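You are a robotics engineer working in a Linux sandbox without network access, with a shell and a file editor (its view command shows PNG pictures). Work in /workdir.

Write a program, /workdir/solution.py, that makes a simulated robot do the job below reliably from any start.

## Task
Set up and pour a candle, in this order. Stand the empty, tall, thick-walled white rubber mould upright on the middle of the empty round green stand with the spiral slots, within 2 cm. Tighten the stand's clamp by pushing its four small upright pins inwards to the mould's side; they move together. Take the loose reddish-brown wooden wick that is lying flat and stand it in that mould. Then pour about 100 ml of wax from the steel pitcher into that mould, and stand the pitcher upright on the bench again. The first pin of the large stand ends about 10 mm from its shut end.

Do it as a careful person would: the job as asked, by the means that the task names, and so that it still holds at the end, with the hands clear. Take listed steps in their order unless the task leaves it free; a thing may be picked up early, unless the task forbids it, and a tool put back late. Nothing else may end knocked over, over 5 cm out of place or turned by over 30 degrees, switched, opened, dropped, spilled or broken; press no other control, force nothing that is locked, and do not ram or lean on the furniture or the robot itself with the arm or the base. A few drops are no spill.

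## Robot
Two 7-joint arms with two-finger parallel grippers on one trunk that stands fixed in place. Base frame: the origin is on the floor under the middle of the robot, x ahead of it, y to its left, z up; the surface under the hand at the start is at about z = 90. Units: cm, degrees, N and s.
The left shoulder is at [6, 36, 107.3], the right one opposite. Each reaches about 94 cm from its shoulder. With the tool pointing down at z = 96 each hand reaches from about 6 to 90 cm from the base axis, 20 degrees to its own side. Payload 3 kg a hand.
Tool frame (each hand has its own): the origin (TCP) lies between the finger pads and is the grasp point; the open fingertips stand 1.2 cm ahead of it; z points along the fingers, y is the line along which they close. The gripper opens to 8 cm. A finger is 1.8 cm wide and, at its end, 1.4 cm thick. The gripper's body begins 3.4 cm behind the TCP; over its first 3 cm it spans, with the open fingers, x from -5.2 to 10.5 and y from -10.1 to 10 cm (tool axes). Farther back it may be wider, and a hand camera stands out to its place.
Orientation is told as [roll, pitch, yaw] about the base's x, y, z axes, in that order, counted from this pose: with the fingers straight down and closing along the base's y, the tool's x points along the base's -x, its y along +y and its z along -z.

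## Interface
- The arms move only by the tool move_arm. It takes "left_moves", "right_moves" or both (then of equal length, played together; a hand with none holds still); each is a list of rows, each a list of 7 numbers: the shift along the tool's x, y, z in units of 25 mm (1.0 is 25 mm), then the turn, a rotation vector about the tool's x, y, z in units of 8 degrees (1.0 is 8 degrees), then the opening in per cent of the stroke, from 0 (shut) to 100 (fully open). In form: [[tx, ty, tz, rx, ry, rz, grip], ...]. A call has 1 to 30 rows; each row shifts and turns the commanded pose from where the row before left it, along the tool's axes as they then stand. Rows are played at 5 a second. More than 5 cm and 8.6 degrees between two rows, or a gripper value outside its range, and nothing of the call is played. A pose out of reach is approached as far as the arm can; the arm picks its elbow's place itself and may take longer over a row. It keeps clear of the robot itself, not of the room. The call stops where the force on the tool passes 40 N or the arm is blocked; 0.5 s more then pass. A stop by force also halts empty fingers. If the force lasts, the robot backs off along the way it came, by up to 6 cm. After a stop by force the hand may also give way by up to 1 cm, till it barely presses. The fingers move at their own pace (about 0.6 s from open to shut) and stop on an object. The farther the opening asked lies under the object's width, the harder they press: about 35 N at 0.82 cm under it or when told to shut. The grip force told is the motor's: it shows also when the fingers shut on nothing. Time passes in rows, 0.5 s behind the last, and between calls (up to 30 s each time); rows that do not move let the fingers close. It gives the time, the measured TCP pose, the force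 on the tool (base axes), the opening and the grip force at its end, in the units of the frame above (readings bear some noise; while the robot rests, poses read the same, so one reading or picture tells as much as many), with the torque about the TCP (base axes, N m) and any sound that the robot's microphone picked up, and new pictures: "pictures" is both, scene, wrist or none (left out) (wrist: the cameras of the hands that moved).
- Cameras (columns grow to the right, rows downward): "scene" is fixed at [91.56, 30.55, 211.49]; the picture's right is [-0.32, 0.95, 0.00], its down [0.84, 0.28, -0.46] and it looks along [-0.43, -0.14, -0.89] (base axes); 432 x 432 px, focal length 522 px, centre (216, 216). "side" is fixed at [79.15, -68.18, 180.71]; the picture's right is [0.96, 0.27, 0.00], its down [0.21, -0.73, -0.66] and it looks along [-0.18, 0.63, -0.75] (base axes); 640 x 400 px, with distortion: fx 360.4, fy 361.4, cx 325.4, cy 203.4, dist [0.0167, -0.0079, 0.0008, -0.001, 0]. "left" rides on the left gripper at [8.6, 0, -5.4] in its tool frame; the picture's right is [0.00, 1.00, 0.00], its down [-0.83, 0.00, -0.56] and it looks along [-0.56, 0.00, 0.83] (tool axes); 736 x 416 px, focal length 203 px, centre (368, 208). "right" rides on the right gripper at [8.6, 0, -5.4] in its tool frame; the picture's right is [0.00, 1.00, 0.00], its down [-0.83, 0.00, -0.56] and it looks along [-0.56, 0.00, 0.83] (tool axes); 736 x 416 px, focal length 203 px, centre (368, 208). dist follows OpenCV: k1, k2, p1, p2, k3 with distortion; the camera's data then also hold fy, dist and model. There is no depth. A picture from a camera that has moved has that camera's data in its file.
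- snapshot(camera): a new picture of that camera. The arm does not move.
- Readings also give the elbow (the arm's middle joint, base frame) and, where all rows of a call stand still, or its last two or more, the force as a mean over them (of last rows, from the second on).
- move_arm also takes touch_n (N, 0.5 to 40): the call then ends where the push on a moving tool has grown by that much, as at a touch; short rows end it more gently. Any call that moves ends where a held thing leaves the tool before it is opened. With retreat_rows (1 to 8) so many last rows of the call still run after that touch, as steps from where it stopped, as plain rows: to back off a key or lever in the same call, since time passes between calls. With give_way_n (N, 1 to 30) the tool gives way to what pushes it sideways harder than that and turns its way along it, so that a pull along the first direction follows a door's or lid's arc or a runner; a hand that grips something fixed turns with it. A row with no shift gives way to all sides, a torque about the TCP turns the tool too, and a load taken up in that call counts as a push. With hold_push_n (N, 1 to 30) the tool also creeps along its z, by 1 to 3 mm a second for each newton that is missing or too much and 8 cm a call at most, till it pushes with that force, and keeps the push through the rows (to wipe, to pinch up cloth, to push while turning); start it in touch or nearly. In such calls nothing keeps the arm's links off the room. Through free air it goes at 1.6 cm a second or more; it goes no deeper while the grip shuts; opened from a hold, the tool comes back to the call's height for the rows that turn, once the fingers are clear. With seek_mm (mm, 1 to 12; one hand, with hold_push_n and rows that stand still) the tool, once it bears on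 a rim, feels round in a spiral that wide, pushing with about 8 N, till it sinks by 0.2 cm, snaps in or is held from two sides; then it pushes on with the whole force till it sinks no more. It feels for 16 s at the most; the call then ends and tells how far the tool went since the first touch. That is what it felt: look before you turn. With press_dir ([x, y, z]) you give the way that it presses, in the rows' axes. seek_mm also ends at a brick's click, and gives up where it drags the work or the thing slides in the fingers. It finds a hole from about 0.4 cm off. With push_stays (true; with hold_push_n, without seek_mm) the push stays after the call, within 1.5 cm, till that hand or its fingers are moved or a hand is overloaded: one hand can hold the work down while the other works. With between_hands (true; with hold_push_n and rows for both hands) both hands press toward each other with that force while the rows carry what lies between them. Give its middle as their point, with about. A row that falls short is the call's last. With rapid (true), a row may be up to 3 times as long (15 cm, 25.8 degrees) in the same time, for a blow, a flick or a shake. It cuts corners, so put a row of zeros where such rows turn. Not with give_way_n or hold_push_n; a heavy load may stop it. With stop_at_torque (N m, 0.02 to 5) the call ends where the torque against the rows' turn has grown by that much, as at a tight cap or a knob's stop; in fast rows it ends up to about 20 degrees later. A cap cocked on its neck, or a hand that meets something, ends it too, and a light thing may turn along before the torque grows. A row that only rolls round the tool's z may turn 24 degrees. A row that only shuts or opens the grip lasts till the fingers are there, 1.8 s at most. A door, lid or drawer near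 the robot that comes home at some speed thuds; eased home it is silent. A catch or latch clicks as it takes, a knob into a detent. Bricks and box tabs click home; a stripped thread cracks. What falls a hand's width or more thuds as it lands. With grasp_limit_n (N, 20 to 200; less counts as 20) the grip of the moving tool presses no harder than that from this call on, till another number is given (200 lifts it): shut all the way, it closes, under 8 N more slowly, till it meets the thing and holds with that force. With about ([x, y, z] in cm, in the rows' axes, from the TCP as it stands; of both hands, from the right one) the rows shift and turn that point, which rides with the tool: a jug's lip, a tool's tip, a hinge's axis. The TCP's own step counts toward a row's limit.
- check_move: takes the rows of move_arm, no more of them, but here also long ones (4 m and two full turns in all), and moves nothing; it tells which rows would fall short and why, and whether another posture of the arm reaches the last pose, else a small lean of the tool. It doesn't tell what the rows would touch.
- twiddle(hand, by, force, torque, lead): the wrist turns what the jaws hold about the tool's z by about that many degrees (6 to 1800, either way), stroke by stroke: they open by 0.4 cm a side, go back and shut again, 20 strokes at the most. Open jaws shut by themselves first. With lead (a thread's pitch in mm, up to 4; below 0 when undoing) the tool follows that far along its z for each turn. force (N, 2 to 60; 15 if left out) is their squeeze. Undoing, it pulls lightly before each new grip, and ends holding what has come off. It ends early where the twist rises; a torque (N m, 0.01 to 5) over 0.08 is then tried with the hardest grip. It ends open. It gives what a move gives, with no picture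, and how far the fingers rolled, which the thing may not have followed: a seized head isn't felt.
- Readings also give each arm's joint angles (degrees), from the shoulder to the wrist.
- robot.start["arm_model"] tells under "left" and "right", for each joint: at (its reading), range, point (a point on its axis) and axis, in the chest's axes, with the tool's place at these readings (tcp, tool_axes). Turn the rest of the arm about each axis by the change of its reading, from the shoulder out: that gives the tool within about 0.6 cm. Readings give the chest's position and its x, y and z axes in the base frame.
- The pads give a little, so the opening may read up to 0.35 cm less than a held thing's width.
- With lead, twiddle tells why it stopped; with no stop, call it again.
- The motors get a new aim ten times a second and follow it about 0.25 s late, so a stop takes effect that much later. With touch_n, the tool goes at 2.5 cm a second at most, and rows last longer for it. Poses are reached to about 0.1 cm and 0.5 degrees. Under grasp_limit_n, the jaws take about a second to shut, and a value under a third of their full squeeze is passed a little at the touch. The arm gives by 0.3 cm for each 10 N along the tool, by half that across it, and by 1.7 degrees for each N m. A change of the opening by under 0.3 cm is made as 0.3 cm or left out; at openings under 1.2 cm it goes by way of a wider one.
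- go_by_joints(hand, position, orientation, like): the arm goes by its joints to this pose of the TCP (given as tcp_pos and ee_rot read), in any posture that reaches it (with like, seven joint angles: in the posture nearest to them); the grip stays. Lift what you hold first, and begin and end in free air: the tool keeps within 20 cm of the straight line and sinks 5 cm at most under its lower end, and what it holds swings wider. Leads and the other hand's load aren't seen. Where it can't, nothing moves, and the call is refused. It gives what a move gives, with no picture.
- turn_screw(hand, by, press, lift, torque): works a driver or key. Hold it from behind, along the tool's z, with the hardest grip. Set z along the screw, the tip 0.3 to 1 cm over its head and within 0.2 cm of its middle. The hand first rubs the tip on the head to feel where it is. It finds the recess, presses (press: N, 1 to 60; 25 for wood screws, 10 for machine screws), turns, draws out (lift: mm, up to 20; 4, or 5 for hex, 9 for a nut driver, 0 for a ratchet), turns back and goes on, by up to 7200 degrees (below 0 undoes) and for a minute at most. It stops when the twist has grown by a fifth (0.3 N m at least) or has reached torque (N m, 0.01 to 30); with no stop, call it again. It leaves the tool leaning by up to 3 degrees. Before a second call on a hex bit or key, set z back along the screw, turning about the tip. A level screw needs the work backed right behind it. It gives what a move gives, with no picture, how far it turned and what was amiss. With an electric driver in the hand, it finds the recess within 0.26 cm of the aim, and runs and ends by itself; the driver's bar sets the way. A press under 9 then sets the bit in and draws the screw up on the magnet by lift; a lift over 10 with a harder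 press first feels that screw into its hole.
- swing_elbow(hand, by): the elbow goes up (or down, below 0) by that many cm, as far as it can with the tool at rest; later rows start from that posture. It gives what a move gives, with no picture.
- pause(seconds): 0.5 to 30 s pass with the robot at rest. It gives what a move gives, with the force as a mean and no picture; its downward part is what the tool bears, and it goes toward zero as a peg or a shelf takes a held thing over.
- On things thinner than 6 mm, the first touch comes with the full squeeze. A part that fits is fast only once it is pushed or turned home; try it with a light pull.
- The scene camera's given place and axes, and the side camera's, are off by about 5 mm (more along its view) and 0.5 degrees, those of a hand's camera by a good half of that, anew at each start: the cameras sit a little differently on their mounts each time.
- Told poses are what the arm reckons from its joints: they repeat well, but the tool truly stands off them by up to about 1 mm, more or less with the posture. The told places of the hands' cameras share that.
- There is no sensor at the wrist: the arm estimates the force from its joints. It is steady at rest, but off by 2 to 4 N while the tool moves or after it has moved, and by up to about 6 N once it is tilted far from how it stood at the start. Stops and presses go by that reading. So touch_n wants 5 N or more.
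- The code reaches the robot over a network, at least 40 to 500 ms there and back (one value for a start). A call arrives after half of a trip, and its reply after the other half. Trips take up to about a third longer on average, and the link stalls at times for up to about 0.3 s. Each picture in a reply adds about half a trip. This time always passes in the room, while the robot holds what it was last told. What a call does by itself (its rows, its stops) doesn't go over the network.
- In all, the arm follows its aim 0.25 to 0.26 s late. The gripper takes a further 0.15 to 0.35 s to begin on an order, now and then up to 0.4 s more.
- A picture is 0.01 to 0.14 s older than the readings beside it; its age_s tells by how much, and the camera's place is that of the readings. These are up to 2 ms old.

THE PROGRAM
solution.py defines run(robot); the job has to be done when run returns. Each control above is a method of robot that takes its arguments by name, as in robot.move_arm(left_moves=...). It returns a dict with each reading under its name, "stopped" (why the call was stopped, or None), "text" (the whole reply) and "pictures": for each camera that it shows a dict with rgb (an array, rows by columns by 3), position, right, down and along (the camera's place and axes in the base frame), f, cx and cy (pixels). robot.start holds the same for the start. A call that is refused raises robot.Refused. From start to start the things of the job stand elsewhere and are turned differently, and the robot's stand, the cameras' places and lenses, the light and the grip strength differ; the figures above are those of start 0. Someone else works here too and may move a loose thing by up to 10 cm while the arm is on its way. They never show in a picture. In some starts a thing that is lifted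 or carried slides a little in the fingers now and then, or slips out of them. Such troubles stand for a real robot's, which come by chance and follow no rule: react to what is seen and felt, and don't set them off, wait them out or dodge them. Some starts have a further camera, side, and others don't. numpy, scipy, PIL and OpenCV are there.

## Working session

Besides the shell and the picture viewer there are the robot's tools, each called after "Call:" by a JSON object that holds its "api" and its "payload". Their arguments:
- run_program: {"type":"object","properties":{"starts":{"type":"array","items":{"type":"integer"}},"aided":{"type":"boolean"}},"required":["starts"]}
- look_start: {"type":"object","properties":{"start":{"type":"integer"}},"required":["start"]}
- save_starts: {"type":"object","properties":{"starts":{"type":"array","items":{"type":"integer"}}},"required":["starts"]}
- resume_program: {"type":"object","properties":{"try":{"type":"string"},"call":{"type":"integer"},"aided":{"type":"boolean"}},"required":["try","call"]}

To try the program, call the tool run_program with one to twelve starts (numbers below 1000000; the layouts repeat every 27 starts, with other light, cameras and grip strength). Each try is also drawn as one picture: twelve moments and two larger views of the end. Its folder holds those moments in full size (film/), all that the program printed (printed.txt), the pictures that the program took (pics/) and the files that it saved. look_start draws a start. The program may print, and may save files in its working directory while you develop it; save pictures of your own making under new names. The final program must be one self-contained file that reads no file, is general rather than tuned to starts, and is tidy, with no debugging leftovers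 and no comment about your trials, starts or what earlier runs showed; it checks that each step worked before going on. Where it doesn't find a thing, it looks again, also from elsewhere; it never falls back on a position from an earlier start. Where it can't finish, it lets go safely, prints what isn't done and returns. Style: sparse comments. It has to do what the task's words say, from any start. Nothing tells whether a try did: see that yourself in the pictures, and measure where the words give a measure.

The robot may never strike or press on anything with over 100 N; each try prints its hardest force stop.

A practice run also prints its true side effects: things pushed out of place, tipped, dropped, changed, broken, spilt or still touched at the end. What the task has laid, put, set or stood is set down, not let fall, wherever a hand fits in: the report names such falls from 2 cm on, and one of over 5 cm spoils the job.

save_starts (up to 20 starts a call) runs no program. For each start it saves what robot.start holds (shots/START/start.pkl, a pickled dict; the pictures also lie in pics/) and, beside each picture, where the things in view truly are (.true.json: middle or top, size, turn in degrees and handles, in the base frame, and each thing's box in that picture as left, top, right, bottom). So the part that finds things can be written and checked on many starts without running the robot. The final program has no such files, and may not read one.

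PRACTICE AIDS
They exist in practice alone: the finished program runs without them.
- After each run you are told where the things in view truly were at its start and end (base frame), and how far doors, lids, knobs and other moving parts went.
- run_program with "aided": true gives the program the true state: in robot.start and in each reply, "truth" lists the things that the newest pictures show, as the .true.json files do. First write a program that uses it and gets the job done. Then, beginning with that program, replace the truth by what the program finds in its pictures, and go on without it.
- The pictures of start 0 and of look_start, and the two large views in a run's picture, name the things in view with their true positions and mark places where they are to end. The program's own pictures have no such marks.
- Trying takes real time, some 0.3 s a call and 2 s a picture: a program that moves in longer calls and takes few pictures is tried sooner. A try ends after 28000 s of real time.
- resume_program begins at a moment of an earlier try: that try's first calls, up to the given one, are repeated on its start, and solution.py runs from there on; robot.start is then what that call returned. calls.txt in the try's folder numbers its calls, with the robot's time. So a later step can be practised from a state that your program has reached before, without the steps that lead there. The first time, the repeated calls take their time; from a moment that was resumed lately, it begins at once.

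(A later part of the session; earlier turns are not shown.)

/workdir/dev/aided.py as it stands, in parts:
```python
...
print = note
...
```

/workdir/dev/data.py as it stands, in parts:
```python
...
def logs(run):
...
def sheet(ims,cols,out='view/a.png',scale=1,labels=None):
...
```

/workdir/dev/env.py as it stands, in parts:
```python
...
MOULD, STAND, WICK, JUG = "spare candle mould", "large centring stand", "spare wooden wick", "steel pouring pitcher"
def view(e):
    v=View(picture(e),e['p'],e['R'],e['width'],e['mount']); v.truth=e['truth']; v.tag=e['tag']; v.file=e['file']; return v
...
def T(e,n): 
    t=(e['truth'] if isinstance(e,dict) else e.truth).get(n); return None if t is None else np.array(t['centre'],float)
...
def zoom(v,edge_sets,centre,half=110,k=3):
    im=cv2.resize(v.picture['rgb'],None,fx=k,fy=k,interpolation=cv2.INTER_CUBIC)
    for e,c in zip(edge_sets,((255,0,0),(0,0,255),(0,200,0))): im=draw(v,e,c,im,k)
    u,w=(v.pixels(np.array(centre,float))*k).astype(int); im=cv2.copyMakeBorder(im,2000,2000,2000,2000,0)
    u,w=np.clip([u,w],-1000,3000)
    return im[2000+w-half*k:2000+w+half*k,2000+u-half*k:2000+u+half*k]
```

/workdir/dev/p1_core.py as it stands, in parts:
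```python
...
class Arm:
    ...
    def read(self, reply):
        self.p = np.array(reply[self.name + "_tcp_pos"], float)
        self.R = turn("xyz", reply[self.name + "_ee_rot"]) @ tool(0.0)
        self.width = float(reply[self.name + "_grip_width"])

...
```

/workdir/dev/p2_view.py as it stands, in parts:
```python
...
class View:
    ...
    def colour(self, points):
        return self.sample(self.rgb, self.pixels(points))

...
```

```bash
cd /workdir; ls; ls dev runs; cat dev/p1_core.py
```

```text
dev
pics
runs
shots
solution.py
start0
view
dev:
aided.py
base.py
common.py
crop.py
data.py
env.py
log.py
mont.py
p1_core.py
p2_view.py
padfit.py

runs:
003_start0
004_start0
005_start0
006_start0
007_start0
008_start0
009_start0
010_start0
011_start0
012_start0
013_start0
014_start1
014_start2
014_start3
015_start2
015_start3
"""Set up and pour a candle: mould on the stand, clamp, wick, wax. Units: cm and degrees."""
import copy

import cv2
import numpy as np
from scipy.optimize import least_squares
from scipy.spatial.transform import Rotation

BENCH = 90.0
TRAVEL = 110.0
UP = np.array([0.0, 0.0, 1.0])

STAND_R, STAND_TOP, PIN_R, PIN_TOP = 6.85, BENCH + 1.5, 0.45, BENCH + 2.4
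MOULD_R, MOULD_BORE, MOULD_H, MOULD_FLOOR = 4.3, 3.55, 7.0, 0.55
WICK_L, WICK_W, FOOT_W, FOOT_T = 12.7, 1.35, 1.9, 1.5
JUG_H, JUG_FOOT_R, JUG_RIM_R, JUG_SPOUT, JUG_HANDLE = 12.0, 4.7, 4.22, 5.75, 8.55
WAX_ML = 100.0

CAMERA_AT = np.array([8.6, 0.0, -5.4])
CAMERA_AXES = np.array([[0.0, 1.0, 0.0], [-0.827, 0.0, -0.5622], [-0.5622, 0.0, 0.827]]).T
HAND_BOXES = np.array([[[-3.5, -10.2, -11.0], [3.5, 10.2, -3.4]],
                       [[-5.2, -3.0, -9.0], [10.5, 3.0, -3.4]],
                       [[-5.5, -5.5, -26.0], [5.5, 5.5, -9.0]]])


class Trouble(Exception):
    """One attempt at a step went wrong; the step may be tried again."""


class Unfinished(Exception):
    """The job can't go on."""


def turn(axis, degrees):
    return Rotation.from_euler(axis, degrees, degrees=True).as_matrix()


def tool(yaw, lean=0.0):
    """Fingers down at this yaw; a positive lean brings the camera over the fingertips."""
    return turn("z", yaw) @ turn("y", lean) @ np.diag([-1.0, 1.0, -1.0])


def heading(degrees):
    return np.array([np.cos(np.radians(degrees)), np.sin(np.radians(degrees)), 0.0])


def bearing(v):
    return float(np.degrees(np.arctan2(v[1], v[0])))


def wrap(degrees, low=-180.0):
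    return (degrees - low) % 360.0 + low


def level(point, z):
    return np.array([point[0], point[1], z], float)


def apart(a, b):
    return float(np.hypot(a[0] - b[0], a[1] - b[1]))


def angle_between(A, B):
    return float(np.degrees(Rotation.from_matrix(A.T @ B).magnitude()))


def hand_clearance(p, R, obstacles):
    """Least distance from the hand's body at this pose to a cloud of points."""
    if not len(obstacles):
        return np.inf
    local = ((obstacles - p) @ R)[:, None]
    outside = np.maximum(np.maximum(HAND_BOXES[:, 0] - local, local - HAND_BOXES[:, 1]), 0.0)
    return float(np.linalg.norm(outside, axis=2).min())


class Arm:
    def __init__(self, robot, name):
        self.robot, self.name = robot, name
        self.least_yaw = -250.0 if name == "left" else -100.0
        self.read(robot.start)
        self.aim = (self.p, self.R)
        self.grip = float(np.clip(self.width / 8.0 * 100.0, 0.0, 100.0))
        self.mount = np.zeros(6)

    def read(self, reply):
        self.p = np.array(reply[self.name + "_tcp_pos"], float)
        self.R = turn("xyz", reply[self.name + "_ee_rot"]) @ tool(0.0)
        self.width = float(reply[self.name + "_grip_width"])

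    def yaw(self):
        return wrap(bearing(self.R[:, 1]) - 90.0, self.least_yaw)

    def rows(self, way, step, spin):
        p, R = self.aim
        rows = []
        for q, Q in way:
            swing = Rotation.from_matrix(R.T @ Q).as_rotvec()
            n = int(np.ceil(max(np.linalg.norm(q - p) / step, np.degrees(np.linalg.norm(swing)) / spin, 1.0)))
            for _ in range(n):
                rows.append([*(R.T @ (q - p) / n / 2.5), *(np.degrees(swing) / n / 8.0), self.grip])
                R = R @ Rotation.from_rotvec(swing / n).as_matrix()
            p = q
        return np.array(rows).tolist()

    def reaches(self, way):
        rows = self.rows(way, 40.0, 60.0)
        return "fall short" not in self.robot.check_move(**{self.name + "_moves": rows[:30]})["text"]

    def follow(self, way, step=3.5, spin=8.0, touch=None, **options):
        """Moves through the poses. Returns True if a touch, where one is allowed, ended the move."""
        rows = self.rows(way, step, spin)
        if touch:
            options["touch_n"] = touch
        stopped = None
        while rows and not stopped:
            reply = self.robot.move_arm(**{self.name + "_moves": rows[:30]}, **options)
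            rows, stopped = rows[30:], reply["stopped"]
            self.read(reply)
        p, R = way[-1]
        if stopped or np.linalg.norm(self.p - p) > 0.6 or angle_between(self.R, R) > 2.5:
            self.aim = (self.p, self.R)
            if stopped and touch:
                return True
            raise Trouble(f"the {self.name} arm stopped short ({stopped or 'out of reach'})")
        # Rows count from the commanded pose, so a part of the tracking error is fed back into it.
        drift = Rotation.from_matrix(R.T @ self.R).as_rotvec()
        self.aim = (p + 0.3 * (self.p - p), R @ Rotation.from_rotvec(0.3 * drift).as_matrix())
        return False

    def go(self, p, R=None, **options):
        return self.follow([(p, self.aim[1] if R is None else R)], **options)

    def route(self, p, yaw, lean=0.0):
        """Poses that lead up to the travel height, across, and down to the given pose."""
        yaw = wrap(yaw, self.least_yaw)
        if apart(p, self.p) < 3.0 and angle_between(self.R, tool(yaw, lean)) < 12.0:
            return [(p, tool(yaw, lean))]
        start, end = level(self.p, max(self.p[2], TRAVEL)), level(p, max(p[2], TRAVEL))
        way = [(start, self.aim[1])]
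        first = self.yaw()
        parts = int(np.ceil(abs(yaw - first) / 60.0))
        for i in range(1, parts):
            way.append((start + (end - start) * i / parts, tool(first + (yaw - first) * i / parts)))
        return way + [(end, tool(yaw, lean)), (p, tool(yaw, lean))]

    def travel(self, p, yaw, lean=0.0, opening=None):
        if opening is not None:
            self.grip = opening / 8.0 * 100.0
        self.follow(self.route(p, yaw, lean))

    def jaws(self, opening, force=200):
        self.grip = opening / 8.0 * 100.0
        for _ in range(3):
            before = self.width
            row = [0.0] * 6 + [self.grip]
            self.read(self.robot.move_arm(**{self.name + "_moves": [row]}, grasp_limit_n=force))
            if abs(self.width - before) < 0.05 or abs(self.width - opening) < 0.2:
                break
        return self.width

    def look(self):
        return View(self.robot.snapshot(camera=self.name)["pictures"][self.name], self.p, self.R, self.width, self.mount)
```

```bash
cd /workdir; cat dev/p2_view.py; cat dev/log.py
```

```text
def chords(points):
    return np.stack([points[:-1], points[1:]], axis=1)


def line(a, b, parts):
    return chords(np.linspace(a, b, parts + 1))


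def circle(radius, z, start=0.0, end=360.0, parts=40):
    a = np.radians(np.linspace(start, end, parts + 1))
    return np.stack([radius * np.cos(a), radius * np.sin(a), np.full_like(a, z)], axis=1)


def grain_of(image, blur):
    """Direction of the edges as a vector of twice their angle, as long as they are distinct."""
    soft = cv2.GaussianBlur(image, (0, 0), blur)
    gx, gy = (cv2.Sobel(soft, cv2.CV_32F, *d, scale=0.125) for d in ((1, 0), (0, 1)))
    field = cv2.GaussianBlur(np.dstack([(gx * gx - gy * gy).mean(axis=2), (2 * gx * gy).mean(axis=2)]), (0, 0), 0.7)
    change = np.sqrt(np.linalg.norm(field, axis=2, keepdims=True)) + 1e-3
    return field / (change * (change + 2.0))


class View:
    """A picture of a hand camera, with the camera's pose in the base frame."""

    def __init__(self, picture, p, R, width, mount):
        self.picture, self.p, self.R, self.width = picture, p, R, width
        self.rgb = cv2.GaussianBlur(picture["rgb"].astype(np.float32), (0, 0), 0.7)
        self.place(mount)
        self.clear = self.beside_hand()
        self.grain = grain_of(self.rgb, 0.7)

    def place(self, mount):
        self.at = self.p + self.R @ (CAMERA_AT + mount[:3])
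        self.axes = self.R @ CAMERA_AXES @ Rotation.from_rotvec(mount[3:]).as_matrix()

    def pixels(self, points):
        q = (points - self.at) @ self.axes
        depth = np.maximum(q[..., 2], 0.1)
        x, y = q[..., 0] / depth, q[..., 1] / depth
        c = self.picture
        if c.get("dist") is not None:
            k1, k2, p1, p2, k3 = c["dist"]
            r2 = np.minimum(x * x + y * y, 6.0)
            bend = 1.0 + r2 * (k1 + r2 * (k2 + r2 * k3))
            x, y = (x * bend + 2 * p1 * x * y + p2 * (r2 + 2 * x * x),
                    y * bend + 2 * p2 * x * y + p1 * (r2 + 2 * y * y))
        return np.stack([c["cx"] - 0.5 + c["f"] * x, c["cy"] - 0.5 + c.get("fy", c["f"]) * y], axis=-1)

    def beside_hand(self):
        mask = np.ones(self.rgb.shape[:2], np.float32)
        half = self.width / 2.0
        tip = [(-0.1, 1.1), (1.5, 1.1), (1.55, -0.6), (-0.1, -0.6)]
        shank = [(0.75, -0.4), (1.6, -0.4), (2.85, -2.1), (2.85, -3.4), (1.25, -3.4), (1.25, -2.1)]
        solids = [[(x, side * (half + y), z) for x in (-1.0, 1.0) for y, z in outline]
                  for side in (-1, 1) for outline in (tip, shank)]
        solids.append([(x, y, -3.3) for x in (-9.0, 1.6) for y in (-25.0, 25.0)])
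        for solid in solids:
            corners = self.pixels(self.p + np.array(solid) @ self.R.T)
            cv2.fillConvexPoly(mask, cv2.convexHull(np.round(corners).astype(np.int32)), 0.0)
        return cv2.erode(mask, np.ones((5, 5), np.uint8), borderValue=0)

    def without(self, solid):
        """The same view with what lies behind a convex solid counted as hidden."""
        other = copy.copy(self)
        other.clear = self.clear.copy()
        corners = np.clip(np.round(self.pixels(solid)), -9000, 9000).astype(np.int32)
        cv2.fillConvexPoly(other.clear, cv2.convexHull(corners), 0.0)
        return other

    @staticmethod
    def sample(image, uv):
        flat = np.clip(uv, -9, 9000).reshape(-1, 2).astype(np.float32)
        padded = np.resize(flat, (-(-len(flat) // 1000) * 1000, 2)).reshape(-1, 1000, 2)
        values = cv2.remap(image, padded, None, cv2.INTER_LINEAR).reshape(-1, *image.shape[2:])
        return values[:len(flat)].reshape(uv.shape[:-1] + image.shape[2:])

    def colour(self, points):
        return self.sample(self.rgb, self.pixels(points))

    def shows(self, points):
        return self.sample(self.clear, self.pixels(points)) > 0.99

    def support(self, edges):
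        """For each edge, how well the picture's own edges run along it (-1 to 1); NaN where hidden."""
        uv = self.pixels(edges)
        dx, dy = np.moveaxis(uv[..., 1, :] - uv[..., 0, :], -1, 0)
        grain = self.sample(self.grain, uv.mean(axis=-2))
        along = (grain[..., 0] * (dy * dy - dx * dx) - grain[..., 1] * 2 * dx * dy) / (dx * dx + dy * dy + 1e-9)
        return np.where(self.sample(self.clear, uv.mean(axis=-2)) > 0.99, along, np.nan)

    def snap(self, edges, reach):
        """For each edge: the nearby pixel with the sharpest change across it, the normal, and the change."""
        a, b = self.pixels(edges).transpose(1, 0, 2)
        normal = (b - a)[:, ::-1] * [-1, 1] / (np.linalg.norm(b - a, axis=1, keepdims=True) + 1e-9)
        offsets = np.arange(-reach, reach + 0.01, 0.25)
        uv = np.linspace(a, b, 5, axis=1)[:, None] + (offsets[:, None] * normal[:, None])[:, :, None]
        half = 0.75 * normal[:, None, None]
        change = np.linalg.norm((self.sample(self.rgb, uv + half) - self.sample(self.rgb, uv - half)).mean(axis=2), axis=2)
        inner = (change.argmax(axis=1) > 0) & (change.argmax(axis=1) < len(offsets) - 1)
        seen = self.sample(self.clear, uv).min(axis=(1, 2)) > 0.99
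        return (a + b) / 2.0 + normal * peak(offsets, change)[:, None], normal, change.max(axis=1) * inner * seen


def pad_edges(width):
    """Edges of the black finger pads in the tool frame, and a point inside each."""
    edges = []
    for side in (-1, 1):
        for a, b, inside in (((0.9, 0.916, 0.7), (0.9, 0.916, -0.35), (0.9, 0.5, 0.3)),
                             ((0.65, 0.848, -0.495), (-0.7, 0.848, -0.495), (0.0, 0.5, -0.495)),
                             ((0.9, 0.25, 0.948), (0.9, 0.8, 0.948), (0.9, 0.5, 0.3)),
                             ((-0.9, 0.3, -0.495), (-0.9, 0.8, -0.495), (0.0, 0.5, -0.495))):
            edges.append([(x, side * (width / 2.0 + y), z) for x, y, z in (a, b, inside)])
    return np.array(edges)


def calibrate(view):
    """How the camera sits on its mount (shift, rotation vector), from where the open pads show."""
    edges = view.p + pad_edges(view.width) @ view.R.T
    grey = view.rgb.mean(axis=2)

    def outline(mount):
        view.place(mount)
        a, b, inside = view.pixels(edges).transpose(1, 0, 2)
        out = (b - a)[:, ::-1] * [-1, 1] / np.linalg.norm(b - a, axis=1, keepdims=True)
        out *= np.sign(np.sum((a - inside) * out, axis=1, keepdims=True))
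        return np.linspace(a, b, 8, axis=1), out[:, None]

    shifts = np.mgrid[-20:21, -20:21].reshape(2, -1).T
    best, mount = -np.inf, np.zeros(6)
    for depth in np.arange(-1.05, 1.1, 0.15):
        trial = np.r_[CAMERA_AXES[:, 2] * depth, 0, 0, 0]
        uv, out = outline(trial)
        outer, inner, core = (view.sample(grey, uv + shifts[:, None, None] + k * out) for k in (2, -2, -4))
        score = (np.clip(outer - inner, -20, 50) - 0.3 * core).mean(axis=(1, 2))
        if score.max() > best:
            trial[:3] -= CAMERA_AXES[:, :2] @ shifts[score.argmax()] * (9.0 - depth) / view.picture["f"]
            best, mount = score.max(), trial
    offsets = np.linspace(-3.0, 3.0, 25)
    for _ in range(3):
        uv, out = outline(mount)
        across = uv + offsets[:, None, None, None] * out
        rise = (view.sample(grey, across + 0.75 * out) - view.sample(grey, across - 0.75 * out)).mean(axis=2).T
        found = uv.mean(axis=1) + out[:, 0] * peak(offsets, rise)[:, None]
        weight = np.clip(rise.max(axis=1) / 22.0, 0.0, 1.0) / 0.25

        def misfit(m):
            gap = np.sum((outline(m)[0].mean(axis=1) - found) * out[:, 0], axis=1)
            return np.r_[gap * weight, m[:3] / 0.3, m[3:] / np.radians(0.25)]

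        mount = least_squares(misfit, mount, loss="soft_l1", x_scale=[1, 1, 1, 0.02, 0.02, 0.02]).x
    view.place(mount)
    return mount


def peak(positions, profiles):
    """Centre of the highest crest of each row of profiles."""
    top = profiles.argmax(axis=1)
    near = np.abs(np.arange(len(positions)) - top[:, None]) <= 4
    crest = np.maximum(profiles - 0.8 * profiles.max(axis=1, keepdims=True), 0.0) * near + 1e-9 * near
    return crest @ positions / crest.sum(axis=1)


def fit(outline, guess, views, slack=None, reaches=(3.0, 2.0, 1.5)):
    """Moves the edges outline(x, view) onto those in the pictures. slack: how far each of x may stray."""
    guess = np.array(guess, float)
    slack = np.full(len(guess), 3.0) if slack is None else np.array(slack, float)
    x = guess
    for reach in reaches:
        marks = [view.snap(outline(x, view), reach) for view in views]

        def misfit(x):
            terms = [(x - guess) / slack]
            for view, (found, normal, change) in zip(views, marks):
                gap = np.sum((view.pixels(outline(x, view)).mean(axis=1) - found) * normal, axis=1)
                terms.append(np.arctan(gap / 0.7) * 2.0 * change / (change + 10.0))
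            return np.concatenate(terms)

        x = least_squares(misfit, x, x_scale=np.minimum(slack, 3.0), max_nfev=12).x
    return x


def agreement(views, edges_of):
    """Mean support of an outline in the pictures; hidden parts count as weak."""
    values = np.concatenate([view.support(edges_of(view)) for view in views], axis=-1)
    seen = np.isfinite(values).sum(axis=-1)
    return np.nansum(values, axis=-1) / np.maximum(seen, 0.6 * values.shape[-1])


def plane(middle, half, z, cell):
    """A square grid of level points; rows run along y, columns along x."""
    steps = np.arange(-half, half, cell)
    x, y = np.meshgrid(middle[0] + steps, middle[1] + steps)
    return np.dstack([x, y, np.full_like(x, z)])


def find_rings(views, middle, half, z, radii, count):
    """The likeliest places for level concentric circles at the height z."""
    cell = 0.15
    grid = plane(middle, half, z, cell)
    size = int(max(radii) / cell) + 4
    y, x = np.mgrid[-size:size + 1, -size:size + 1] * cell
    band = sum(np.exp(-((np.hypot(x, y) - r) / cell) ** 2) for r in radii).astype(np.float32)
    band /= band.sum()
    twice = (2.0 * np.arctan2(y, x)).astype(np.float32)
    total, weight = 0.0, 0.0
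    for view in views:
        seen = view.shows(grid).astype(np.float32)
        grain = grain_of(view.colour(grid), 0.9) * seen[..., None]
        total += cv2.filter2D(grain[..., 0], -1, band * np.cos(twice)) + cv2.filter2D(grain[..., 1], -1, band * np.sin(twice))
        weight += cv2.filter2D(seen, -1, band)
    score = total / np.maximum(weight, 0.6 * len(views))
    places = []
    for _ in range(count):
        spot = grid[np.unravel_index(score.argmax(), score.shape)]
        places.append(spot)
        score[np.linalg.norm(grid - spot, axis=2) < 1.5] = -1.0
    return places


import pickle, sys
LOG = []
TAG = ["start"]
def _look(self, tag=None):
    r = self.robot.snapshot(camera=self.name)
    pic = r["pictures"][self.name]
    v = View(pic, self.p, self.R, self.width, self.mount)
    v.truth = {}
    for t in r.get("truth", []):
        v.truth[t["name"] + (" top" if "top" in t else "")] = t
    f = sys._getframe(1)
    names = []
    while f and len(names) < 3:
        names.append(f.f_code.co_name); f = f.f_back
    LOG.append(dict(tag=tag or "<".join(names), arm=self.name, p=self.p, R=self.R, width=self.width, mount=self.mount, truth=v.truth,
                    told=np.array(pic["position"]), age=pic.get("age_s")))
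    pickle.dump(LOG, open("log.pkl", "wb"))
    return v
Arm.look = _look
import builtins
def note(*a):
    with open("dev.txt", "a") as f: builtins.print(*a, file=f)
ARMS = {}
_init, _follow = Arm.__init__, Arm.follow
def _i(self, robot, name): _init(self, robot, name); ARMS[name] = self
Arm.__init__ = _i
_G = np.concatenate([np.stack(np.meshgrid(*[np.linspace(a, b, 7) for a, b in zip(*box)]), -1).reshape(-1, 3) for box in list(HAND_BOXES)])
def _f(self, way, *a, **k):
    o = ARMS.get("left" if self.name == "right" else "right")
    if o is not None:
        cloud = o.p + _G @ o.R.T; p, R = self.aim; worst = 99
        for q, Q in way:
            rv = Rotation.from_matrix(R.T @ Q).as_rotvec()
            for u in np.linspace(0, 1, 6): worst = min(worst, hand_clearance(p + (q - p) * u, R @ Rotation.from_rotvec(rv * u).as_matrix(), cloud))
            p, R = q, Q
        if worst < 3: note("NEAR other hand", round(worst, 1), self.name, np.round(way[-1][0], 1))
    return _follow(self, way, *a, **k)
Arm.follow = _f
```

```bash
cd /workdir; cat dev/aided.py; cat dev/env.py dev/data.py dev/common.py
```

```text
KNOWN = {}
print = note
def see(arm, tag):
    v = arm.look(tag); KNOWN.update(v.truth); return v
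def C(name): return np.array(KNOWN[name]["centre"], float)
MOULD, STAND, WICK, JUG = "spare candle mould", "large centring stand", "spare wooden wick", "steel pouring pitcher"
def show(tag, name, arm=None):
    t = KNOWN[name]; extra = ""
    if arm: extra = f"in hand {np.round(arm.R.T @ (C(name) - arm.p), 1)} w {arm.width}"
    print(tag, t["centre"], t.get("yaw"), t.get("tilt"), t.get("now", ""), extra)
def hover(arm, tag, plan, opening):
    for i in range(6):
        p, yaw = plan()
        if i and apart(p, arm.p) < 0.3 and abs(wrap(yaw - arm.yaw())) < 3: return p, yaw
        if i > 1 or (i and apart(p, arm.p) > 1): print("MOVED", tag, np.round(p - arm.p, 1))
        arm.travel(p, yaw, opening=opening); see(arm, tag)
    return p, yaw
def jug():
    psi = KNOWN[JUG]["yaw"]; return level(C(JUG) + 1.4 * heading(psi), BENCH), psi
def jug_tool(foot, psi, side=90):
    return foot + heading(psi) * -6.3 + UP * 9.1, tool(psi + side)
def pour_pose(tip, psi, th):
    P = turn("z", psi) @ turn("y", th)
    return tip + P @ np.array([-6.3 - 5.75, 0, 9.1 - 12]), P @ tool(90)
def wax_rough(v, m):
    a = np.radians(np.r_[50:76:3, 105:131:3]); z = np.arange(98.2, 92.0, -0.1)
    P = np.stack([m[0] + 3.5 * np.cos(a)[None] + 0 * z[:, None], m[1] + 3.5 * np.sin(a)[None] + 0 * z[:, None], z[:, None] + 0 * a[None]], -1)
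    c = v.colour(P) + 1; y = np.median(np.log(c[..., 1] / c[..., 2]), axis=1); y -= np.median(y[:10])
    k = np.nonzero(y > 0.2)[0]
    return (z[k[0]] - 92.05) * 39.6 if len(k) else 0.0
def run(robot):
    try: job(robot)
    except Trouble as e: print("TROUBLE", e); builtins.print("TROUBLE", e)
def job(robot):
    L, R = Arm(robot, "left"), Arm(robot, "right")
    for a in (L, R): a.mount = calibrate(see(a, "start"))
    R.travel(np.array([57, -18, 118.0]), 0, 15); L.travel(np.array([53, 24, 120.0]), 0, 15)
    see(R, "survey"); see(L, "survey")
    p, yaw = hover(R, "mould_hover", lambda: (level(C(MOULD) - [0, 3.93, 0], 102.5), 0), 3.6)
    if R.go(level(p, 95.5), step=2, touch=8): print("touch on the way down")
    see(R, "mould_low"); show("low", MOULD, R)
    R.jaws(0); R.go(level(p, 98.4), step=1.5); see(R, "mould_held"); show("held", MOULD, R)
    S = C(STAND)
    R.go(level(S - [0, 3.93, 0], 98.4), step=2.5); see(R, "mould_over"); show("over", MOULD, R)
    R.go(level(R.p + C(STAND) - C(MOULD), 97.5), step=1); see(R, "mould_over"); show("over", MOULD, R)
    R.go(level(R.aim[0], 96.2), step=0.3, touch=6); z = R.p[2]
    R.jaws(3.2); R.go(level(R.p, 103), step=2); see(R, "mould_set"); print("set at", z, np.round(C(MOULD) - C(STAND), 1))
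    S = C(STAND)
    R.travel(level(S + [0, -11, 0], 102), -90, 52, opening=0); see(R, "pins_before")
    S = C(STAND)
    R.go(level(S + [0, -8, 0], 93.3), step=2, touch=8); see(R, "pins_low")
    R.go(level(S + [0, -5.55, 0], 93.2), step=0.4, touch=10); see(R, "pins_pushed")
    R.follow([(level(S + [0, -8, 0], 94), R.aim[1]), (level(S + [0, -11, 0], 102), R.aim[1])], step=2); see(R, "pins_after")
    print("pins", [KNOWN[n]["now"] for n in KNOWN if n.startswith("first pin of the large")], np.round(C(STAND) - S, 1), np.round(C(MOULD) - C(STAND), 1))
    def wick_plan():
        d = heading(KNOWN[WICK]["yaw"] + 90)
        return level(C(WICK) - 3.85 * d, 97.5), bearing(d)
    p, yaw = hover(R, "wick_hover", wick_plan, 3.4)
    R.go(level(p, 93.0), step=2, touch=8); see(R, "wick_low"); show("low", WICK, R)
    R.go(level(p, 91.35), step=0.5, touch=6); R.jaws(0, 20)
    R.go(level(p, 95), step=1.5); see(R, "wick_held"); show("held", WICK, R)
    S = C(MOULD); H = np.array([max(S[0] - 10, 42), S[1] - 13, 105.0]); Q = turn("x", 50) @ tool(90)
    R.follow([(level(p, 100), R.aim[1]), (H, Q)], step=2.5); see(R, "wick_offer"); show("offer", WICK, R)
    g = R.p + R.R @ [-9.3, 0, 1.25]; Lr = turn("x", -43) @ tool(0); L.grip = 40
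    L.follow([(g - 12 * Lr[:, 2], Lr), (g - 3.5 * Lr[:, 2], Lr)]); see(L, "wick_meet"); see(R, "wick_meet"); show("meet", WICK, R)
    L.go(g, step=1, touch=6); see(L, "wick_between"); L.jaws(0, 20); R.jaws(3.6)
    R.go(R.p - 6 * R.R[:, 2], step=2); see(L, "wick_taken"); show("taken", WICK, L)
    R.go(R.p + [0, -12, 2])
    R.travel(level(S + [0, -24, 0], 110), -90, 52)
    L.follow([(level(L.p, 114), tool(0)), (level(S, 111.5), tool(0))], step=2.5, spin=6); R.go(level(S + [0, -20, 0], 104)); see(L, "wick_over"); see(R, "wick_over"); show("over", WICK, L)
    L.go(level(S, 105.5), step=2); see(L, "wick_in"); see(R, "wick_in")
    L.go(level(S, 103.8), step=0.3, touch=5); z = L.p[2]; see(L, "wick_down"); show("down", WICK, L)
    L.jaws(2.4); L.go(level(S, 112), step=2); see(L, "wick_stood"); see(R, "wick_stood"); show(f"stood {z}", WICK)
    for attempt in range(2):
        side = [90]
        def jug_plan():
            foot, psi = jug()
            side[0] = 90 if -235 < wrap(psi + 90, -250) < 90 else -90
            return level(jug_tool(foot, psi)[0], 108), psi + side[0]
        p, yaw = hover(L, "jug_hover", jug_plan, 6.8)
        foot, psi = jug()
        L.go(level(p, 104), step=2); see(L, "jug_near")
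        if L.go(level(p, 99.1), step=2, touch=8): print("touch on jug")
        see(L, "jug_low"); show("low", JUG, L)
        L.jaws(0); L.go(level(p, 102.6), step=1); see(L, "jug_held"); show("held", JUG, L)
        if side[0] == 90: break
        L.follow([jug_tool(level(foot, 93.5), psi + k, -90) for k in (-35, -70)], step=1.5, spin=6)
        L.go(level(L.p, 98.4), step=0.5, touch=7); L.jaws(6.8); L.go(level(L.p, 108)); see(L, "jug_turned")
    R.go(level(S + [0, -13.5, 0], 100.5), tool(-90, 58))
    y0 = L.yaw(); a0, r0 = bearing(foot - S), apart(foot, S); way = []
    for u in np.linspace(0, 1, 9)[1:]:
        r = max(15.0, r0 + (15 - r0) * min(1, u * 1.6)); f = level(S + r * heading(a0 + (8 - a0) * u), 93.5)
        way.append(jug_tool(f, y0 + (-90 - y0) * u - 90))
    L.follow(way, step=1.5, spin=6); see(L, "jug_staged"); see(R, "jug_staged"); show("staged", JUG, L)
    tip = level(S + [2.0, 1.2, 0], 104.0)
    L.follow([pour_pose(tip + [4, 0, 1.5], 180, 12), pour_pose(tip, 180, 28)], step=1, spin=4); see(L, "pour"); 
    th = 28; out = []
    while th < 95:
        ml = wax_rough(see(R, f"pour {th}"), S)
        if ml > 0: robot.pause(seconds=1.5); ml = wax_rough(see(R, f"pour {th}"), S); out.append((th, round(ml)))
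        if ml > 94: break
        th += 3 if ml == 0 else 2
        L.go(*pour_pose(tip, 180, th), spin=1)
    print(out); see(L, "poured"); show("poured", JUG, L)
    L.go(*pour_pose(tip, 180, 28), step=1, spin=3); see(R, "tilted_back")
    L.follow([pour_pose(tip + [4, 0, 1.5], 180, 12), way[-1]], step=1, spin=4)
    back = []
    for u in np.linspace(1, 0, 7)[1:]:
        r = max(15.0, min(r0, 30) + (15 - min(r0, 30)) * min(1, u * 1.6)); back.append(jug_tool(level(S + r * heading(a0 + (8 - a0) * u), 93.5), 180))
    L.follow(back, step=1.5); see(L, "jug_back"); show("back", JUG, L)
    L.go(level(L.p, 98.2), step=0.5, touch=8); z = L.p[2]; L.jaws(6.8); L.go(level(L.p, 112)); see(L, "jug_set"); show(f"set {z}", JUG)
    print("ml", wax_rough(see(R, "end"), S))
    R.go(R.p + [0, -8, 12])
import sys,os,glob,time
sys.path.insert(0,'/workdir/dev')
from data import *
for _f in ('p1_core','p2_view','p3_find'):
    if os.path.exists(f'/workdir/dev/{_f}.py'): exec(compile(open(f'/workdir/dev/{_f}.py').read(),_f,'exec'))
MOULD, STAND, WICK, JUG = "spare candle mould", "large centring stand", "spare wooden wick", "steel pouring pitcher"
def view(e):
    v=View(picture(e),e['p'],e['R'],e['width'],e['mount']); v.truth=e['truth']; v.tag=e['tag']; v.file=e['file']; return v
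def runs(*pats): return [r for p in pats for r in sorted(glob.glob(f'/workdir/runs/{p}')) if os.path.exists(r+'/log.pkl')]
def T(e,n): 
    t=(e['truth'] if isinstance(e,dict) else e.truth).get(n); return None if t is None else np.array(t['centre'],float)
def ortho(v,c,z,half=9,res=0.04):
    g=np.arange(-half,half,res); X,Y=np.meshgrid(-g,-g,indexing='ij')
    return v.colour(np.stack([c[0]+X,c[1]+Y,np.full_like(X,z)],-1))
def draw(v,edges,col=(255,0,0),im=None,k=1):
    im=np.ascontiguousarray(v.picture['rgb'].copy()) if im is None else im
    for a,b in v.pixels(edges): cv2.line(im,tuple(np.round(((a+.5)*k-.5)*16).astype(int).tolist()),tuple(np.round(((b+.5)*k-.5)*16).astype(int).tolist()),col,1,cv2.LINE_AA,4)
    return im
def zoom(v,edge_sets,centre,half=110,k=3):
    im=cv2.resize(v.picture['rgb'],None,fx=k,fy=k,interpolation=cv2.INTER_CUBIC)
    for e,c in zip(edge_sets,((255,0,0),(0,0,255),(0,200,0))): im=draw(v,e,c,im,k)
    u,w=(v.pixels(np.array(centre,float))*k).astype(int); im=cv2.copyMakeBorder(im,2000,2000,2000,2000,0)
    u,w=np.clip([u,w],-1000,3000)
    return im[2000+w-half*k:2000+w+half*k,2000+u-half*k:2000+u+half*k]
import pickle,glob,json,numpy as np,cv2,os
def logs(run):
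    L=pickle.load(open(run+'/log.pkl','rb')); idx={}
    fs=sorted(f for f in glob.glob(run+'/pics/*.json') if not f.endswith('.true.json') and ('left' in f or 'right' in f))
    metas=[(f,json.load(open(f))) for f in fs]; k=0; out=[]
    for e in L:
        for j in range(k,len(metas)):
            f,m=metas[j]
            if e['arm'] in os.path.basename(f) and np.allclose(m['position'],e['told'],atol=1e-3) and abs(m.get('age_s',0)-(e['age'] or 0))<1e-6:
                e['file']=f[:-5]+'.png'; e['meta']=m; k=j+1; out.append(e); break
    return out
def picture(e):
    d={k:(np.array(v) if isinstance(v,list) else v) for k,v in e['meta'].items()}
    d['rgb']=cv2.imread(e['file'])[:,:,::-1].copy(); return d
def sheet(ims,cols,out='view/a.png',scale=1,labels=None):
    o=[]
    for i,im in enumerate(ims):
        im=np.ascontiguousarray(np.clip(im,0,255).astype(np.uint8)[:,:,::-1])
        if scale!=1: im=cv2.resize(im,None,fx=scale,fy=scale,interpolation=cv2.INTER_CUBIC if scale>1 else cv2.INTER_AREA)
        if labels: cv2.putText(im,str(labels[i]),(3,14),0,0.5,(0,0,255),1)
        o.append(im)
    H=max(i.shape[0] for i in o);W=max(i.shape[1] for i in o)
    o=[cv2.copyMakeBorder(i,0,H-i.shape[0],0,W-i.shape[1],0) for i in o]
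    while len(o)%cols:o.append(np.zeros_like(o[0]))
    cv2.imwrite(out,np.vstack([np.hstack(o[i:i+cols]) for i in range(0,len(o),cols)]))
import json,pickle,glob,numpy as np
def truth(s):
    out={}
    for f in glob.glob(f'/workdir/shots/{s}/pics/*.true.json'):
        for t in json.load(open(f))['things']:
            n=t['name']+(' top' if 'top' in t else '')
            out.setdefault(n,t)
    return out
def start(s): return pickle.load(open(f'/workdir/shots/{s}/start.pkl','rb'))
import cv2
def load(f):
    f=f.replace('.png','').replace('.json','')
    d=json.load(open(f+'.json')); d={k:(np.array(v) if isinstance(v,list) else v) for k,v in d.items()}
    d['rgb']=cv2.imread(f+'.png')[:,:,::-1].copy(); return d
def ray(c,u,v): 
    return c['along']+c['right']*(u-c['cx'])/c['f']+c['down']*(v-c['cy'])/c['f']
def onplane(c,u,v,p0,n):
    d=ray(c,u,v); return c['position']+d*((np.array(p0)-c['position'])@n)/(d@n)
def onz(c,u,v,z): return onplane(c,u,v,[0,0,z],np.array([0,0,1.]))
def proj(c,P):
    d=np.asarray(P,float)-c['position']; z=d@c['along']
    return np.stack([c['cx']+c['f']*(d@c['right'])/z,c['cy']+c['f']*(d@c['down'])/z],-1)
def tri(obs):
    A=np.zeros((3,3));b=np.zeros(3)
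    for c,u,v in obs:
        d=ray(c,u,v);d/=np.linalg.norm(d);M=np.eye(3)-np.outer(d,d);A+=M;b+=M@c['position']
    return np.linalg.solve(A,b)
```

```bash
cd /workdir; cat runs/015_start2/dev.txt; python3 - <<'E'
exec(open('/workdir/dev/env.py').read())
L=logs('runs/015_start2')
es=[e for e in L if e['tag'].startswith('pour ') or e['tag'] in('tilted_back','end')]
print([e['tag'] for e in es])
es=es[-12:]
ims=[]
for e in es:
    v=view(e); m=T(e,MOULD)
    ims.append(zoom(v,[],[m[0],m[1],97],half=70,k=2))
sheet(ims,4,labels=[e['tag'] for e in es])
print({k:v for k,v in es[-1]['truth'].items() if k in (MOULD,JUG)})
E
```

```text
low [62.7, -13.6, 93.5] -176.0 0  in hand [0.1 3.9 2. ] w 3.58
held [62.7, -13.7, 96.3] -176.0 1  in hand [0.  3.8 2. ] w 0.9
NEAR other hand 2.2 right [55.   6.1 98.4]
over [55.0, 9.9, 96.3] -176.0 0  in hand [0.  3.9 2.1] w 0.9
NEAR other hand 2.1 right [55.   6.1 97.5]
over [55.0, 10.0, 95.5] -176.0 0  in hand [-0.   3.8  2. ] w 0.9
NEAR other hand 2.1 right [55.   6.1 96.2]
NEAR other hand 2.3 right [ 55.    6.1 103. ]
set at 97.0 [ 0.  -0.1  4.6]
NEAR other hand 1.3 right [ 55.  -1. 102.]
pins [0.44] [0.  0.3 0. ] [0.1 0.  4.6]
low [45.0, 2.4, 90.4] 0.0 93  in hand [-3.8  0.   2.5] w 3.39
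held [45.0, 2.4, 94.1] 0.0 93  in hand [-3.8  0.   1. ] w 1.34
offer [45.0, 0.5, 107.2] 0.0 44  in hand [-3.7  0.1  1. ] w 1.34
meet [45.0, 0.5, 107.3] 0.0 44  in hand [-3.8  0.1  0.9] w 1.34
taken [45.0, 0.5, 107.2] 0.0 43  in hand [ 0.1 -0.1  5.6] w 0.06
over [55.0, 10.3, 105.9] 0.0 0  in hand [ 0.1 -0.   5.6] w 0.06
down [55.1, 10.3, 98.5] 0.0 0  in hand [0.  0.  5.5] w 0.06
stood 104.05 [55.1, 10.3, 98.4] 0.0 0  
low [41.5, 30.2, 96.0] -21.0 0  in hand [-0.  -4.9  3.1] w 6.78
held [41.4, 30.3, 99.5] -22.0 1  in hand [-0.  -4.8  3. ] w 4.48
staged [71.5, 12.4, 99.7] 179.0 1  in hand [-0.1 -4.8  3.1] w 4.48
[(67, 93), (69, 117)]
poured [65.3, 11.5, 108.7] 178.0 68  in hand [-0.  -4.8  3.2] w 4.48
back [44.3, 29.6, 99.5] 179.0 1  in hand [-0.1 -4.8  3.1] w 4.48
set 99.16 [44.2, 29.7, 96.0] 179.0 0  
ml 120.7800000000072
['pour 28', 'pour 31', 'pour 34', 'pour 37', 'pour 40', 'pour 43', 'pour 46', 'pour 49', 'pour 52', 'pour 55', 'pour 58', 'pour 61', 'pour 64', 'pour 67', 'pour 67', 'pour 69', 'pour 69', 'tilted_back', 'end']
{'spare candle mould': {'name': 'spare candle mould', 'centre': [55.1, 10.3, 95.0], 'size': [8.6, 8.6, 7.0], 'yaw': -150.0, 'tilt': 0, 'foot_top_z': [91.5, 98.5]}, 'steel pouring pitcher': {'name': 'steel pouring pitcher', 'centre': [44.2, 29.7, 96.0], 'size': [14.3, 9.4, 12.0], 'yaw': 179.0, 'tilt': 0, 'foot_top_z': [90.0, 102.0], 'handles': [[50.9, 29.5, 97.5]]}}
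```

View /workdir/view/a.png

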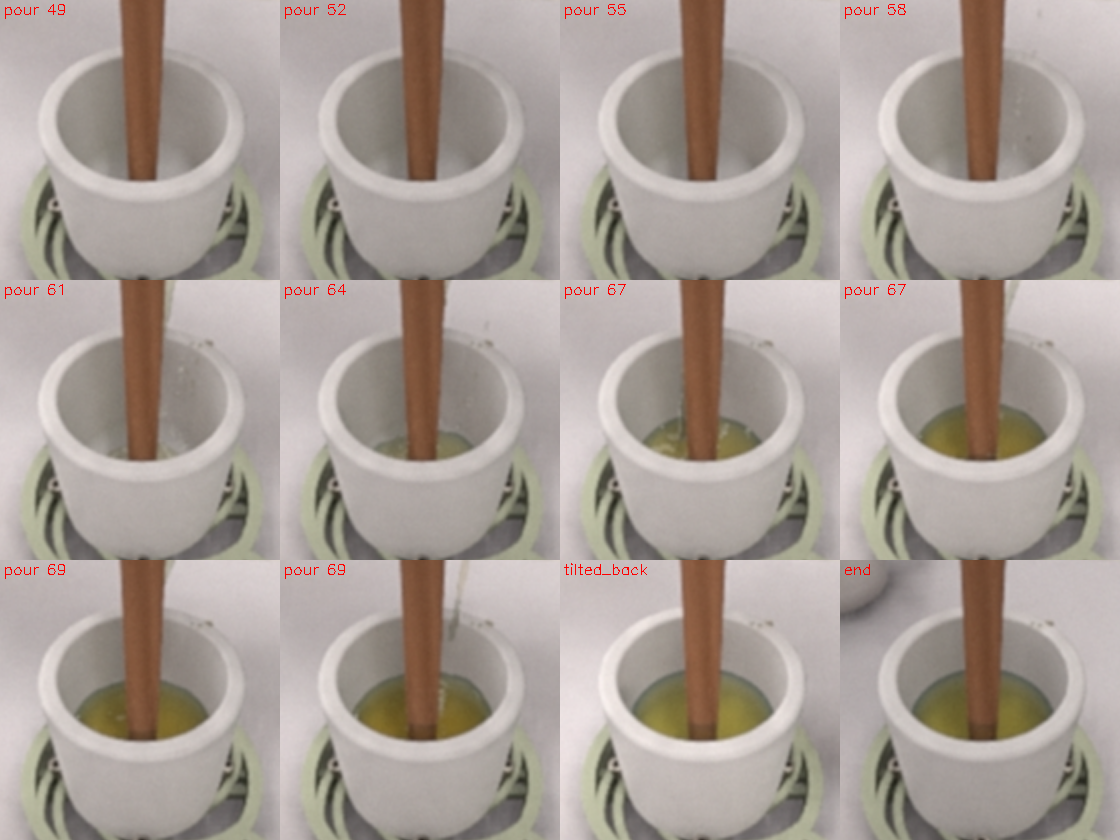

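```bash
cd /workdir; python3 - <<'E'
exec(open('/workdir/dev/env.py').read())
L=logs('runs/015_start2')
es=[e for e in L if e['tag'].startswith('pour ') or e['tag'] in('tilted_back','end')]
es=es[-12:]
ims=[]
import matplotlib; matplotlib.use('Agg'); import matplotlib.pyplot as plt
fig,ax=plt.subplots(1,3,figsize=(15,5))
for e in es:
    v=view(e); m=T(e,MOULD)
    a=np.radians(np.arange(180,0,-0.8)); z=np.arange(99,90.5,-0.04)
    P=np.stack([m[0]+3.52*np.cos(a)[None]+0*z[:,None],m[1]+3.52*np.sin(a)[None]+0*z[:,None],z[:,None]+0*a[None]],-1)
    c=v.colour(P); im=c.copy()
    for zz in range(91,99): im[int((99-zz)/0.04),:6]=(255,0,0)
    ims.append(im)
    k=(np.abs(np.degrees(a)-90)>14)&(np.abs(np.degrees(a)-90)<32)
    pr=np.median(np.log(c[:,k]+1),axis=1)
    ax[0].plot(z,pr[:,2]-pr[25:50,2].mean(),label=e['tag']); ax[1].plot(z,pr[:,0]-pr[25:50,0].mean()); ax[2].plot(z,pr[:,1]-pr[:,2])
ax[0].legend(); plt.tight_layout(); plt.savefig('view/b.png',dpi=80)
print(v.at-m)
sheet(ims,6,labels=[e['tag'] for e in es])
E
```

```text
Traceback (most recent call last):
  File "<stdin>", line 6, in <module>
ModuleNotFoundError: No module named 'matplotlib'
```

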